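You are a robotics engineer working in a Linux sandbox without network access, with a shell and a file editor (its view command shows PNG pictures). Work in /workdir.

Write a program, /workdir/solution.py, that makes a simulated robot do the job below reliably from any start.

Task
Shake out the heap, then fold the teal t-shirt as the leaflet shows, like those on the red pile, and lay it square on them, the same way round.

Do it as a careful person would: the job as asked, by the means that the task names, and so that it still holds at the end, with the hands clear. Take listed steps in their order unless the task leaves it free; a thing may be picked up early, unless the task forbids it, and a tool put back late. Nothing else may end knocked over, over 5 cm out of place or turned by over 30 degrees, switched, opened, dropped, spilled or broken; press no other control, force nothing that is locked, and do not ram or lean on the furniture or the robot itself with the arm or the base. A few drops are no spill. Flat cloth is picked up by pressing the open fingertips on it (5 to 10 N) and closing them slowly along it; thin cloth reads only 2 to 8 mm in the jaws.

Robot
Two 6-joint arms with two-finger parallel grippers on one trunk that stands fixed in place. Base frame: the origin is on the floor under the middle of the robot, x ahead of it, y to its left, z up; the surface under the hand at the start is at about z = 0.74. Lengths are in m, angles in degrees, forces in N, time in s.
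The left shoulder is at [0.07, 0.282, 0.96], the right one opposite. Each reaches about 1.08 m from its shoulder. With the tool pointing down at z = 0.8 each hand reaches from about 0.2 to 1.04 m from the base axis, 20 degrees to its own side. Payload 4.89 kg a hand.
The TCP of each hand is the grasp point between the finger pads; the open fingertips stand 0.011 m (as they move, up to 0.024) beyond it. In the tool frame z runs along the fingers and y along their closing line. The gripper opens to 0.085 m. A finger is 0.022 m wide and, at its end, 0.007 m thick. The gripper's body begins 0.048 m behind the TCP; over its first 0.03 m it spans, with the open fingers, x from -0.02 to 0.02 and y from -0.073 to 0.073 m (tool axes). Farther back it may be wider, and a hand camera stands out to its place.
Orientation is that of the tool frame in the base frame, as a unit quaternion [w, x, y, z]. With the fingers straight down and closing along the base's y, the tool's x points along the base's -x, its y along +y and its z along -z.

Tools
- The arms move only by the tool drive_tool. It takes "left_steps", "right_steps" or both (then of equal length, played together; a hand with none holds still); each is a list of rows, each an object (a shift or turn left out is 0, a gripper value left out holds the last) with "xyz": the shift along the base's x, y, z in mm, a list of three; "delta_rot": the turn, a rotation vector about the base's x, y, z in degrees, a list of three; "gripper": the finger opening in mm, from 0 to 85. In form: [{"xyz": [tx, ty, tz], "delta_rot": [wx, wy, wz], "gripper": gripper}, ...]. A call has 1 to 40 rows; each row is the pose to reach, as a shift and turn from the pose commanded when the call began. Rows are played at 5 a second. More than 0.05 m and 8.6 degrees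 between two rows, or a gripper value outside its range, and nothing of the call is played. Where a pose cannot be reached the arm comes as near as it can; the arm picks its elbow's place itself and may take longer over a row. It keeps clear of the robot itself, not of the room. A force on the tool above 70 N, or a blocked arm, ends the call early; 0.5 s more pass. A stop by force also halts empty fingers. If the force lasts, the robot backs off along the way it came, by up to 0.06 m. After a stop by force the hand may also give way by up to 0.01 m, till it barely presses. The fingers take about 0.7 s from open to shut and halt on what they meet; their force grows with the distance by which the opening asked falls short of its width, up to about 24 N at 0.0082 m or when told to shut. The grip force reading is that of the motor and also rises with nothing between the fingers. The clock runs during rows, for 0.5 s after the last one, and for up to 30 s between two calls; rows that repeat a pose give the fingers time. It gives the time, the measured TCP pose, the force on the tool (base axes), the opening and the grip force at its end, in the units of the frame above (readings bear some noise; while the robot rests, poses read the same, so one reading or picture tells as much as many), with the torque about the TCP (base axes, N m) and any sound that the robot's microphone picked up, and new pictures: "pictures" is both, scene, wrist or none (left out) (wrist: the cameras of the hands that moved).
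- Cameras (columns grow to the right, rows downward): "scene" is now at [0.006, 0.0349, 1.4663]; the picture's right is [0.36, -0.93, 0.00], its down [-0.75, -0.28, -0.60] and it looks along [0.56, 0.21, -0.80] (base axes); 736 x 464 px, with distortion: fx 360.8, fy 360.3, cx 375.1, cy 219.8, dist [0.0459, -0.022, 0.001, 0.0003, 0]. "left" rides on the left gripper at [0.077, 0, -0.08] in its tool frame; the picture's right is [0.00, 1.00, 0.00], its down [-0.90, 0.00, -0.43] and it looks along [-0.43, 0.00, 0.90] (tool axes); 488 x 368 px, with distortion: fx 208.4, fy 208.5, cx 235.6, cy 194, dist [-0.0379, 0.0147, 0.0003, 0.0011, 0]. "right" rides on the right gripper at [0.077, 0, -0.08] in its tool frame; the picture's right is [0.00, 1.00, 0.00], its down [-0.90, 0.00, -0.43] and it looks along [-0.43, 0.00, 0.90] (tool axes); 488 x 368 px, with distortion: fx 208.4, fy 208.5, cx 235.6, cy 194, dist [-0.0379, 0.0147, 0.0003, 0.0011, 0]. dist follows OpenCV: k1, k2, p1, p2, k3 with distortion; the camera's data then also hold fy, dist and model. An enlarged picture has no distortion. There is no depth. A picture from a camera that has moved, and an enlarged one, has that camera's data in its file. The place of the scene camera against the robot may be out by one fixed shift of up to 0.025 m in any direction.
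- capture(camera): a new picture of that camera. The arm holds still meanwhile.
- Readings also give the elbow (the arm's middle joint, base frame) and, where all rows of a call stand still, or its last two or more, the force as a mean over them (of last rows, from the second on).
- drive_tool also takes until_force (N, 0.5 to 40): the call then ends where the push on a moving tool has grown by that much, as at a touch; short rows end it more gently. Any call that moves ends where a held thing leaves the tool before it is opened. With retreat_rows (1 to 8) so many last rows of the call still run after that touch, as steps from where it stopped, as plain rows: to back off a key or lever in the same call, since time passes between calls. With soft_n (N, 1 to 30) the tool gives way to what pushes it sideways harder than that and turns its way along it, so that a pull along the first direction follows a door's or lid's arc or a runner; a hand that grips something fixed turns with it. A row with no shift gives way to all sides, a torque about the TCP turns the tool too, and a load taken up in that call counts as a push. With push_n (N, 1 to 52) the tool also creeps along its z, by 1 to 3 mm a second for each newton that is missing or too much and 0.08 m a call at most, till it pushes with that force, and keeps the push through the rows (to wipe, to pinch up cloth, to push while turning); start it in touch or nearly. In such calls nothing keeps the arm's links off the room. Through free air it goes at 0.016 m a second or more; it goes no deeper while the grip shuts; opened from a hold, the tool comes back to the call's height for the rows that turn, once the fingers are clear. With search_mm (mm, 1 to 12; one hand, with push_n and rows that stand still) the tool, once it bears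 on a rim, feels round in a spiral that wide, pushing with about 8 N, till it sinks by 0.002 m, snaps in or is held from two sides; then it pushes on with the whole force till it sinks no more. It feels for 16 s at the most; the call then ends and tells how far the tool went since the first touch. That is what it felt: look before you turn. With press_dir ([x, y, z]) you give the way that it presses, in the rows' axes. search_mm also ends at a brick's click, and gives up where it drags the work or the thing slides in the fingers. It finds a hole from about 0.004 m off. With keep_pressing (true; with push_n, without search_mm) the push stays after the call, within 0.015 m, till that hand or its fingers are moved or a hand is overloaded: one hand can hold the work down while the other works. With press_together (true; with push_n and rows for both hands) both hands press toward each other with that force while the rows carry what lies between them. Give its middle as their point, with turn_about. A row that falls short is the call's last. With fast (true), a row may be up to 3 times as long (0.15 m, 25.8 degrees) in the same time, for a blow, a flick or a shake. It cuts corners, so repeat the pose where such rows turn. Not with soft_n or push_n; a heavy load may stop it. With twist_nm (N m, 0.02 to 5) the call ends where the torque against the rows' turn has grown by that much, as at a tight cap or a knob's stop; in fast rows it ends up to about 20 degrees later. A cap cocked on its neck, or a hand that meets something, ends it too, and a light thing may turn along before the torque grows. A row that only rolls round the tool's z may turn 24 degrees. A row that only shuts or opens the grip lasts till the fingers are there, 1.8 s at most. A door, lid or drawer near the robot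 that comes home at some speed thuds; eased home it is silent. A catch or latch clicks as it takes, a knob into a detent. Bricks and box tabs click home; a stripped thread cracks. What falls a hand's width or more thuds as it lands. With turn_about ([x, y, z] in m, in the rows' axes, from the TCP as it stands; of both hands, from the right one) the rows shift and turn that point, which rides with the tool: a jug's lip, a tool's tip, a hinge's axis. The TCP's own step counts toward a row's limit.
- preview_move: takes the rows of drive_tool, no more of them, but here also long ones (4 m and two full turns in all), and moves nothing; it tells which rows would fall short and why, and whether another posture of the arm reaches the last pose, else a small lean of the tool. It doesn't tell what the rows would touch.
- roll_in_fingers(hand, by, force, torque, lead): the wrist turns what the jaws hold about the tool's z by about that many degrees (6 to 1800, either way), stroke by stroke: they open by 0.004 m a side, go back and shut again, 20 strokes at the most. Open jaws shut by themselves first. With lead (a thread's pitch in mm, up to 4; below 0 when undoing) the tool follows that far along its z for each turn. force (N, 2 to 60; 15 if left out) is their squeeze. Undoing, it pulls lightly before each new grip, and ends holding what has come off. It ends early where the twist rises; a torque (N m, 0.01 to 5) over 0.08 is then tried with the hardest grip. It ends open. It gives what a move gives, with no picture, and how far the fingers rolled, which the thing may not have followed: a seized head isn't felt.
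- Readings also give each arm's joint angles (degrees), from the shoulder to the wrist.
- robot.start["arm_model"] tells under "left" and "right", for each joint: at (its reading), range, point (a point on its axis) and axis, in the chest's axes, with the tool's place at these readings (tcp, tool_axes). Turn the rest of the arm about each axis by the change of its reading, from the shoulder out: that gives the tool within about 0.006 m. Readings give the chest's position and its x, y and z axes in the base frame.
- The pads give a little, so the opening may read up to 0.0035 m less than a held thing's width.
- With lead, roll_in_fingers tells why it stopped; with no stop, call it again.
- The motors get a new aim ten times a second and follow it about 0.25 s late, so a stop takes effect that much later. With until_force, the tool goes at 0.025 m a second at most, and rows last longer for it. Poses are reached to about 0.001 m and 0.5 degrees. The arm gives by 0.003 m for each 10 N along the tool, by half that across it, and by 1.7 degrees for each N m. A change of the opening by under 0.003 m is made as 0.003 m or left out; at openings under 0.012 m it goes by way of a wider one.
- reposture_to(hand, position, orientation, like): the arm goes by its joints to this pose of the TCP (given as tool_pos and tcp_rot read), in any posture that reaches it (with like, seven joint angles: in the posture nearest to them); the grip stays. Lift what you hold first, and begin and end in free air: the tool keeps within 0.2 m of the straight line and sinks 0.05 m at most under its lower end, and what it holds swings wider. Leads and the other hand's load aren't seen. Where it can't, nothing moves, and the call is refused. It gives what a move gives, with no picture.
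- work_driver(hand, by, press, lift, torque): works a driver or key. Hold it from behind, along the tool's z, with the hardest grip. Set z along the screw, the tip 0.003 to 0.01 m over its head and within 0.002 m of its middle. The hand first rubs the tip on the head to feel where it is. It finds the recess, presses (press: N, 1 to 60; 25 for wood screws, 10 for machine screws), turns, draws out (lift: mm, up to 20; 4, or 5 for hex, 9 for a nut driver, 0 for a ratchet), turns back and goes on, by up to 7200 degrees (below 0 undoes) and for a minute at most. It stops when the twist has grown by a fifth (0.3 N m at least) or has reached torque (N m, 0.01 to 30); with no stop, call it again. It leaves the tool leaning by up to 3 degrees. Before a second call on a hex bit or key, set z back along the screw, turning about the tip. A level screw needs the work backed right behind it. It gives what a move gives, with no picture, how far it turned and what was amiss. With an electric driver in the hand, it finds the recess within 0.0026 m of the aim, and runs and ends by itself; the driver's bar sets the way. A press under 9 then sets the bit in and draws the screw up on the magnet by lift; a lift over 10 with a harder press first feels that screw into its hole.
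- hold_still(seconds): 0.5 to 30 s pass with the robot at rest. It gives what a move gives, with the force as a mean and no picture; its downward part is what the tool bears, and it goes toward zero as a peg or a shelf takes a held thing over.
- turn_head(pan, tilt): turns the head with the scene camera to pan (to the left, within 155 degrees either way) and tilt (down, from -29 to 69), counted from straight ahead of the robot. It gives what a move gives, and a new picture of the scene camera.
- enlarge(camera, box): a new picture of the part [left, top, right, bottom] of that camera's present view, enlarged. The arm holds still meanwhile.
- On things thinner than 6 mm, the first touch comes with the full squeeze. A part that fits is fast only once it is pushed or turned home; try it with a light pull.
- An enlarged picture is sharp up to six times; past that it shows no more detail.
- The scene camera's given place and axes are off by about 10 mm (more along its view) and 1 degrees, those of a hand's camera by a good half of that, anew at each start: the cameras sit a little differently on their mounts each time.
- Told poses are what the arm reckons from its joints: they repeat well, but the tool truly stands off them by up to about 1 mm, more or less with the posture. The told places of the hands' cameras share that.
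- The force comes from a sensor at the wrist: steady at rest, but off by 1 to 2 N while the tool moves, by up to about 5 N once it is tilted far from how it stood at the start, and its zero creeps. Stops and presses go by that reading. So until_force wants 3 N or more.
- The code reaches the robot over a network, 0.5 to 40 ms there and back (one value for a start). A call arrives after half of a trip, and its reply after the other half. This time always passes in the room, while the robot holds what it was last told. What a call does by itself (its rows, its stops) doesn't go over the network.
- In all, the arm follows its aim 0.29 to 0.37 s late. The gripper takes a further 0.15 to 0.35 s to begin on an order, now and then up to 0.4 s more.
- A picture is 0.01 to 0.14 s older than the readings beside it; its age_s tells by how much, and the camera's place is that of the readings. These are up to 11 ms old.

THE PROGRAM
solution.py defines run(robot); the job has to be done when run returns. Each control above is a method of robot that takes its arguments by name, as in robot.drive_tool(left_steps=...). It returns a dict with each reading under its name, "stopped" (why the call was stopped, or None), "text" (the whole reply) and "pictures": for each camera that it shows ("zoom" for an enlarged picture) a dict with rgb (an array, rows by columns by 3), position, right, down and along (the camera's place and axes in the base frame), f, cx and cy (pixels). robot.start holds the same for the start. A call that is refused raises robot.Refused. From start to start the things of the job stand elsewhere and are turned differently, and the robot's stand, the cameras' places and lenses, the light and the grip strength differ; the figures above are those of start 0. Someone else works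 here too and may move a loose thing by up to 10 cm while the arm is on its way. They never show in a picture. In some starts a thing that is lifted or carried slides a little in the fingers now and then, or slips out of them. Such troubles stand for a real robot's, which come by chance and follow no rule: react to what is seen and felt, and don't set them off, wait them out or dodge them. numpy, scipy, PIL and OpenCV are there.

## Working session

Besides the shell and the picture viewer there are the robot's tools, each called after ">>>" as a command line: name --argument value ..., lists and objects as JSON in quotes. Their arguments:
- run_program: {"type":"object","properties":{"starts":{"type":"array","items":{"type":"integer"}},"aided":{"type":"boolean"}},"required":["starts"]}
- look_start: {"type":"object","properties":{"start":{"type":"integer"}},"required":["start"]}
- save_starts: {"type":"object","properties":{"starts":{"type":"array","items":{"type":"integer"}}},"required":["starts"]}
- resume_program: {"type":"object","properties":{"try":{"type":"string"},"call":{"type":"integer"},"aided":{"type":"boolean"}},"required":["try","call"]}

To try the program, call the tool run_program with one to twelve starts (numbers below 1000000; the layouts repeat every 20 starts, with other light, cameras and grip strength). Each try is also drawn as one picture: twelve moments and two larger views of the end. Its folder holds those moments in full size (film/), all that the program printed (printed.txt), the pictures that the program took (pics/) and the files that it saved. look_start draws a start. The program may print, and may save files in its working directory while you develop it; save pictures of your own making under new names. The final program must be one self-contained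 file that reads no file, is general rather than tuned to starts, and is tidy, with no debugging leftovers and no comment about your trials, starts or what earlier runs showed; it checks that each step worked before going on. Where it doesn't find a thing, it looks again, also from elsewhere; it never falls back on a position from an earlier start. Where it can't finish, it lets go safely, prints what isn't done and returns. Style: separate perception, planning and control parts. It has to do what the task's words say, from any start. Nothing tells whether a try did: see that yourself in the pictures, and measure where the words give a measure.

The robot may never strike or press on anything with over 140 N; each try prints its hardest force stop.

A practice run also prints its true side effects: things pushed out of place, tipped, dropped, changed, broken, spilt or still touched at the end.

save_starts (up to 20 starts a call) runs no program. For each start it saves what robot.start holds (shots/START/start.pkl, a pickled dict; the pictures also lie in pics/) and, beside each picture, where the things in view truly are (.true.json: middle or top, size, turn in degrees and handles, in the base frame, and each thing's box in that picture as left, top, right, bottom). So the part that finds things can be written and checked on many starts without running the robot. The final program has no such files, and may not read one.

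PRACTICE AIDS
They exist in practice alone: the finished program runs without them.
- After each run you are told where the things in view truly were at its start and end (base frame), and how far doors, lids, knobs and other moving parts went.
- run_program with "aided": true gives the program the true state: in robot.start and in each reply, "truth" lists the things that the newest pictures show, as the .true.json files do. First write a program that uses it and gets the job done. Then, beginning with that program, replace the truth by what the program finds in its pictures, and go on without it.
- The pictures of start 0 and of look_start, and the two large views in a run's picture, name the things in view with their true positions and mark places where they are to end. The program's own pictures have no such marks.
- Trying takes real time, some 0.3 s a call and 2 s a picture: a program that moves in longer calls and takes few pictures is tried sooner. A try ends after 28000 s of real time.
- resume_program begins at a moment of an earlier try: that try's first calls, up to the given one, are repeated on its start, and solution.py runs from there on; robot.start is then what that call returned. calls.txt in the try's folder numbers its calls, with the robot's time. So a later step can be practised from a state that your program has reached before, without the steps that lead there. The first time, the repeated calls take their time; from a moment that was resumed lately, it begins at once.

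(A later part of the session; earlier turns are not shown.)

View /workdir/v/c.png

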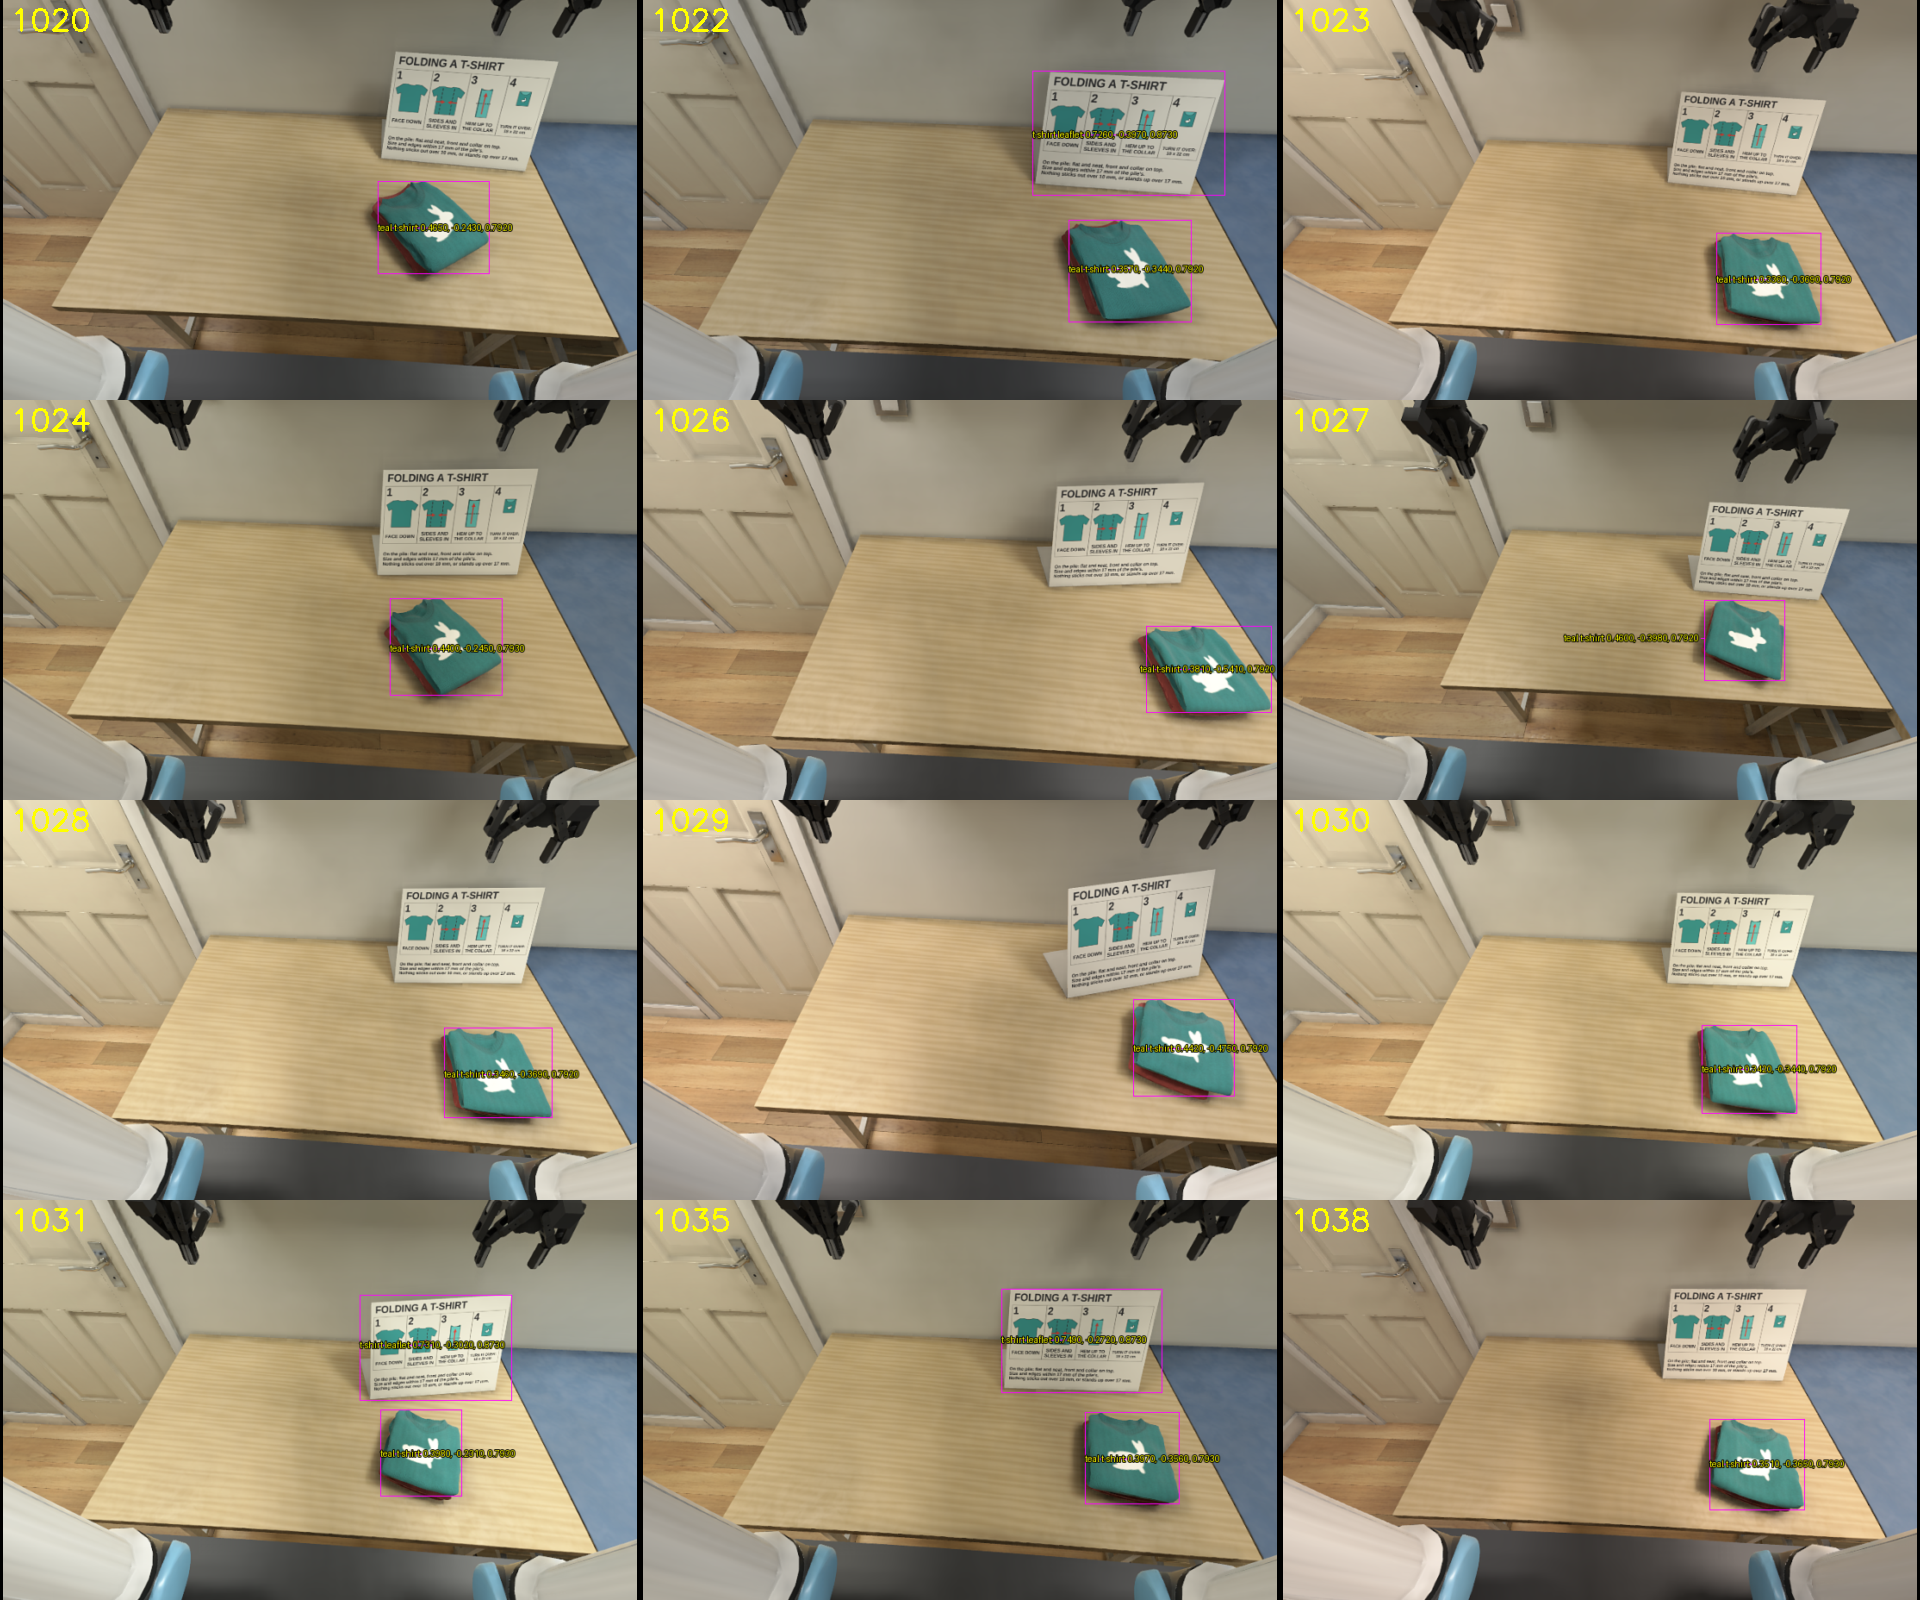

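View /workdir/v/d.png

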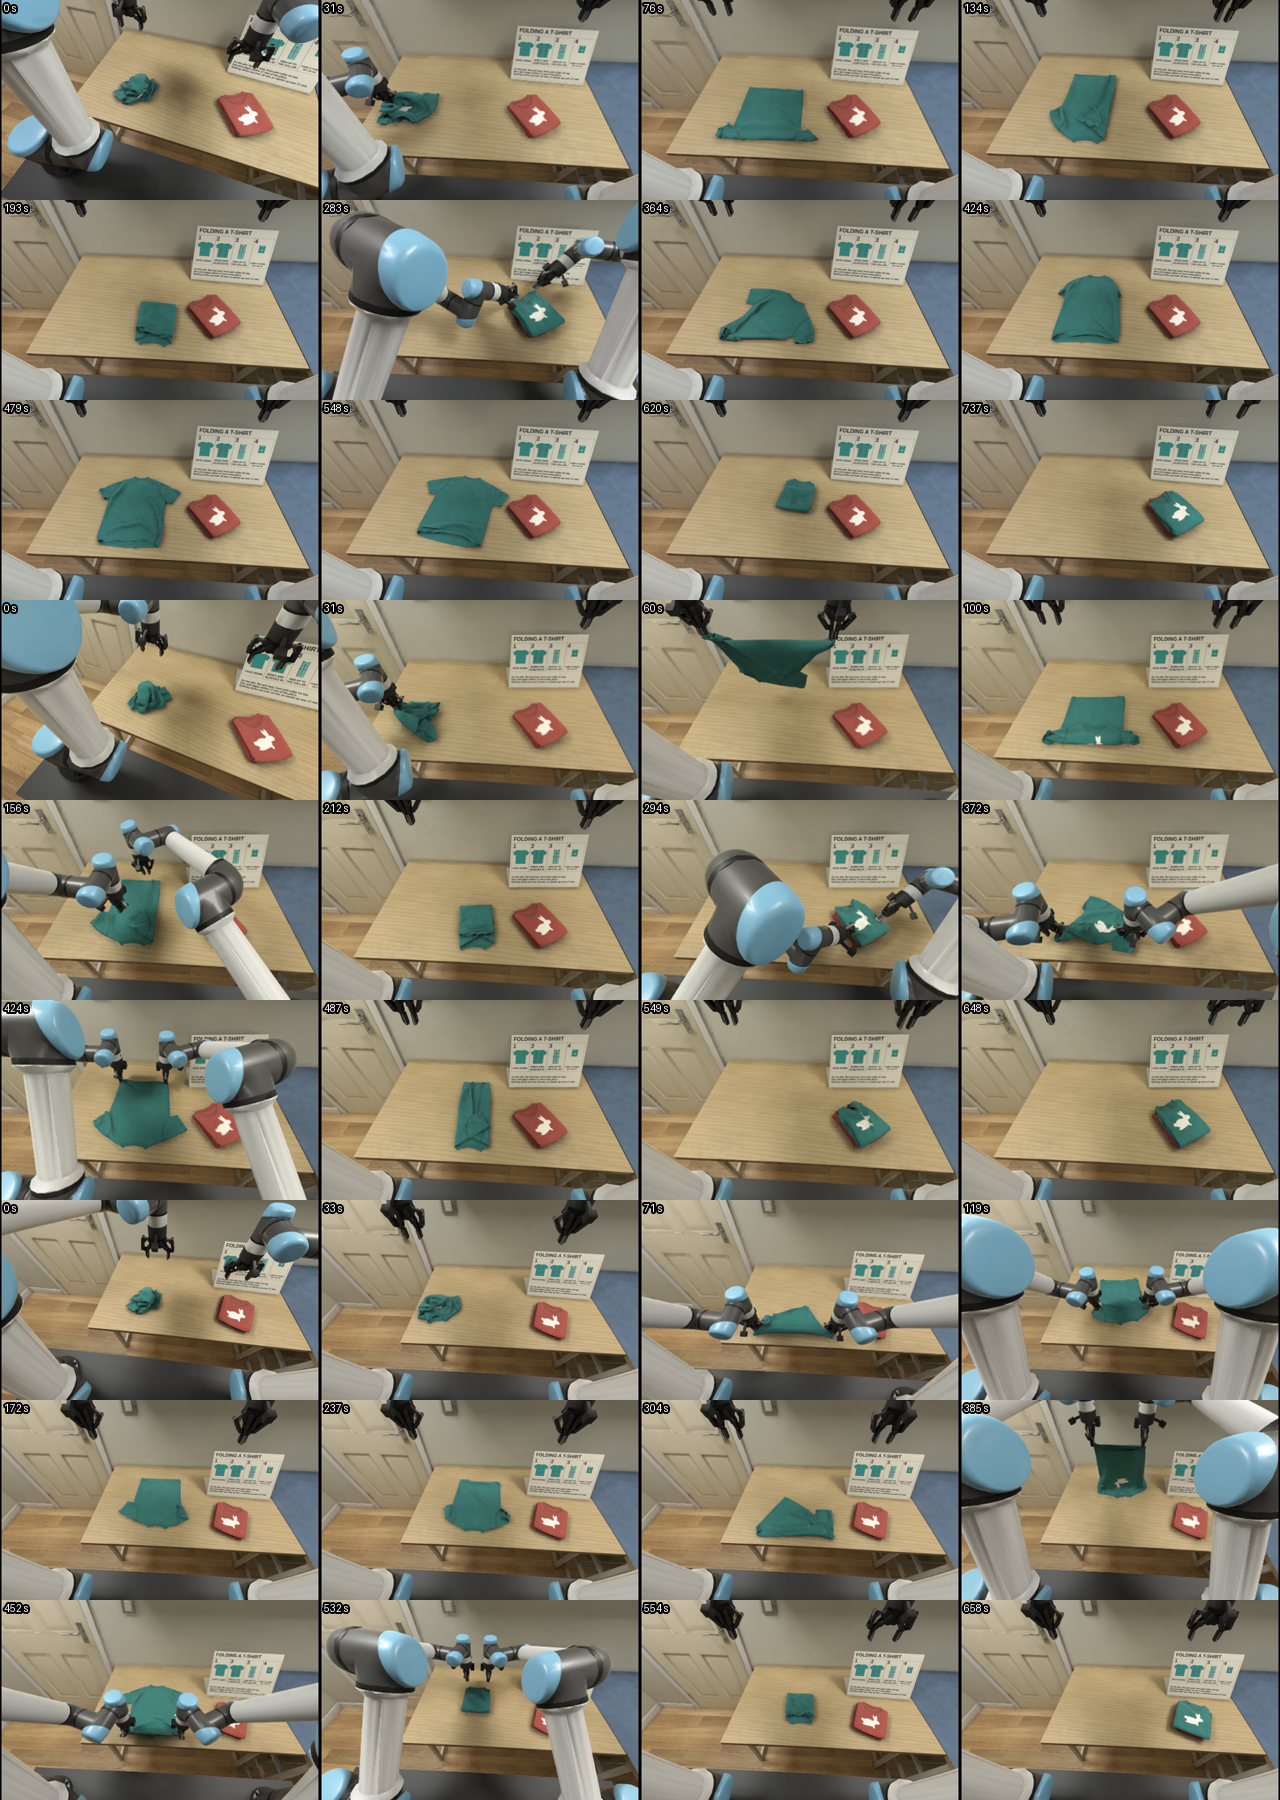

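```bash
cd /workdir; cmp solution.py runs/035_start1020/solution.py && echo "identical to the tried file"; python -m py_compile solution.py && echo compiles; grep -nE "\bopen\(|pickle|truth|imwrite|print\(|import os|start [0-9]|TODO|debug" solution.py; awk 'length>120' solution.py | wc -l; wc -l solution.py
```

```text
identical to the tried file
compiles
1816:        print(f"Not done: the shirt does not lie neatly folded on the pile, since {trouble}.")
0
1816 solution.py
```

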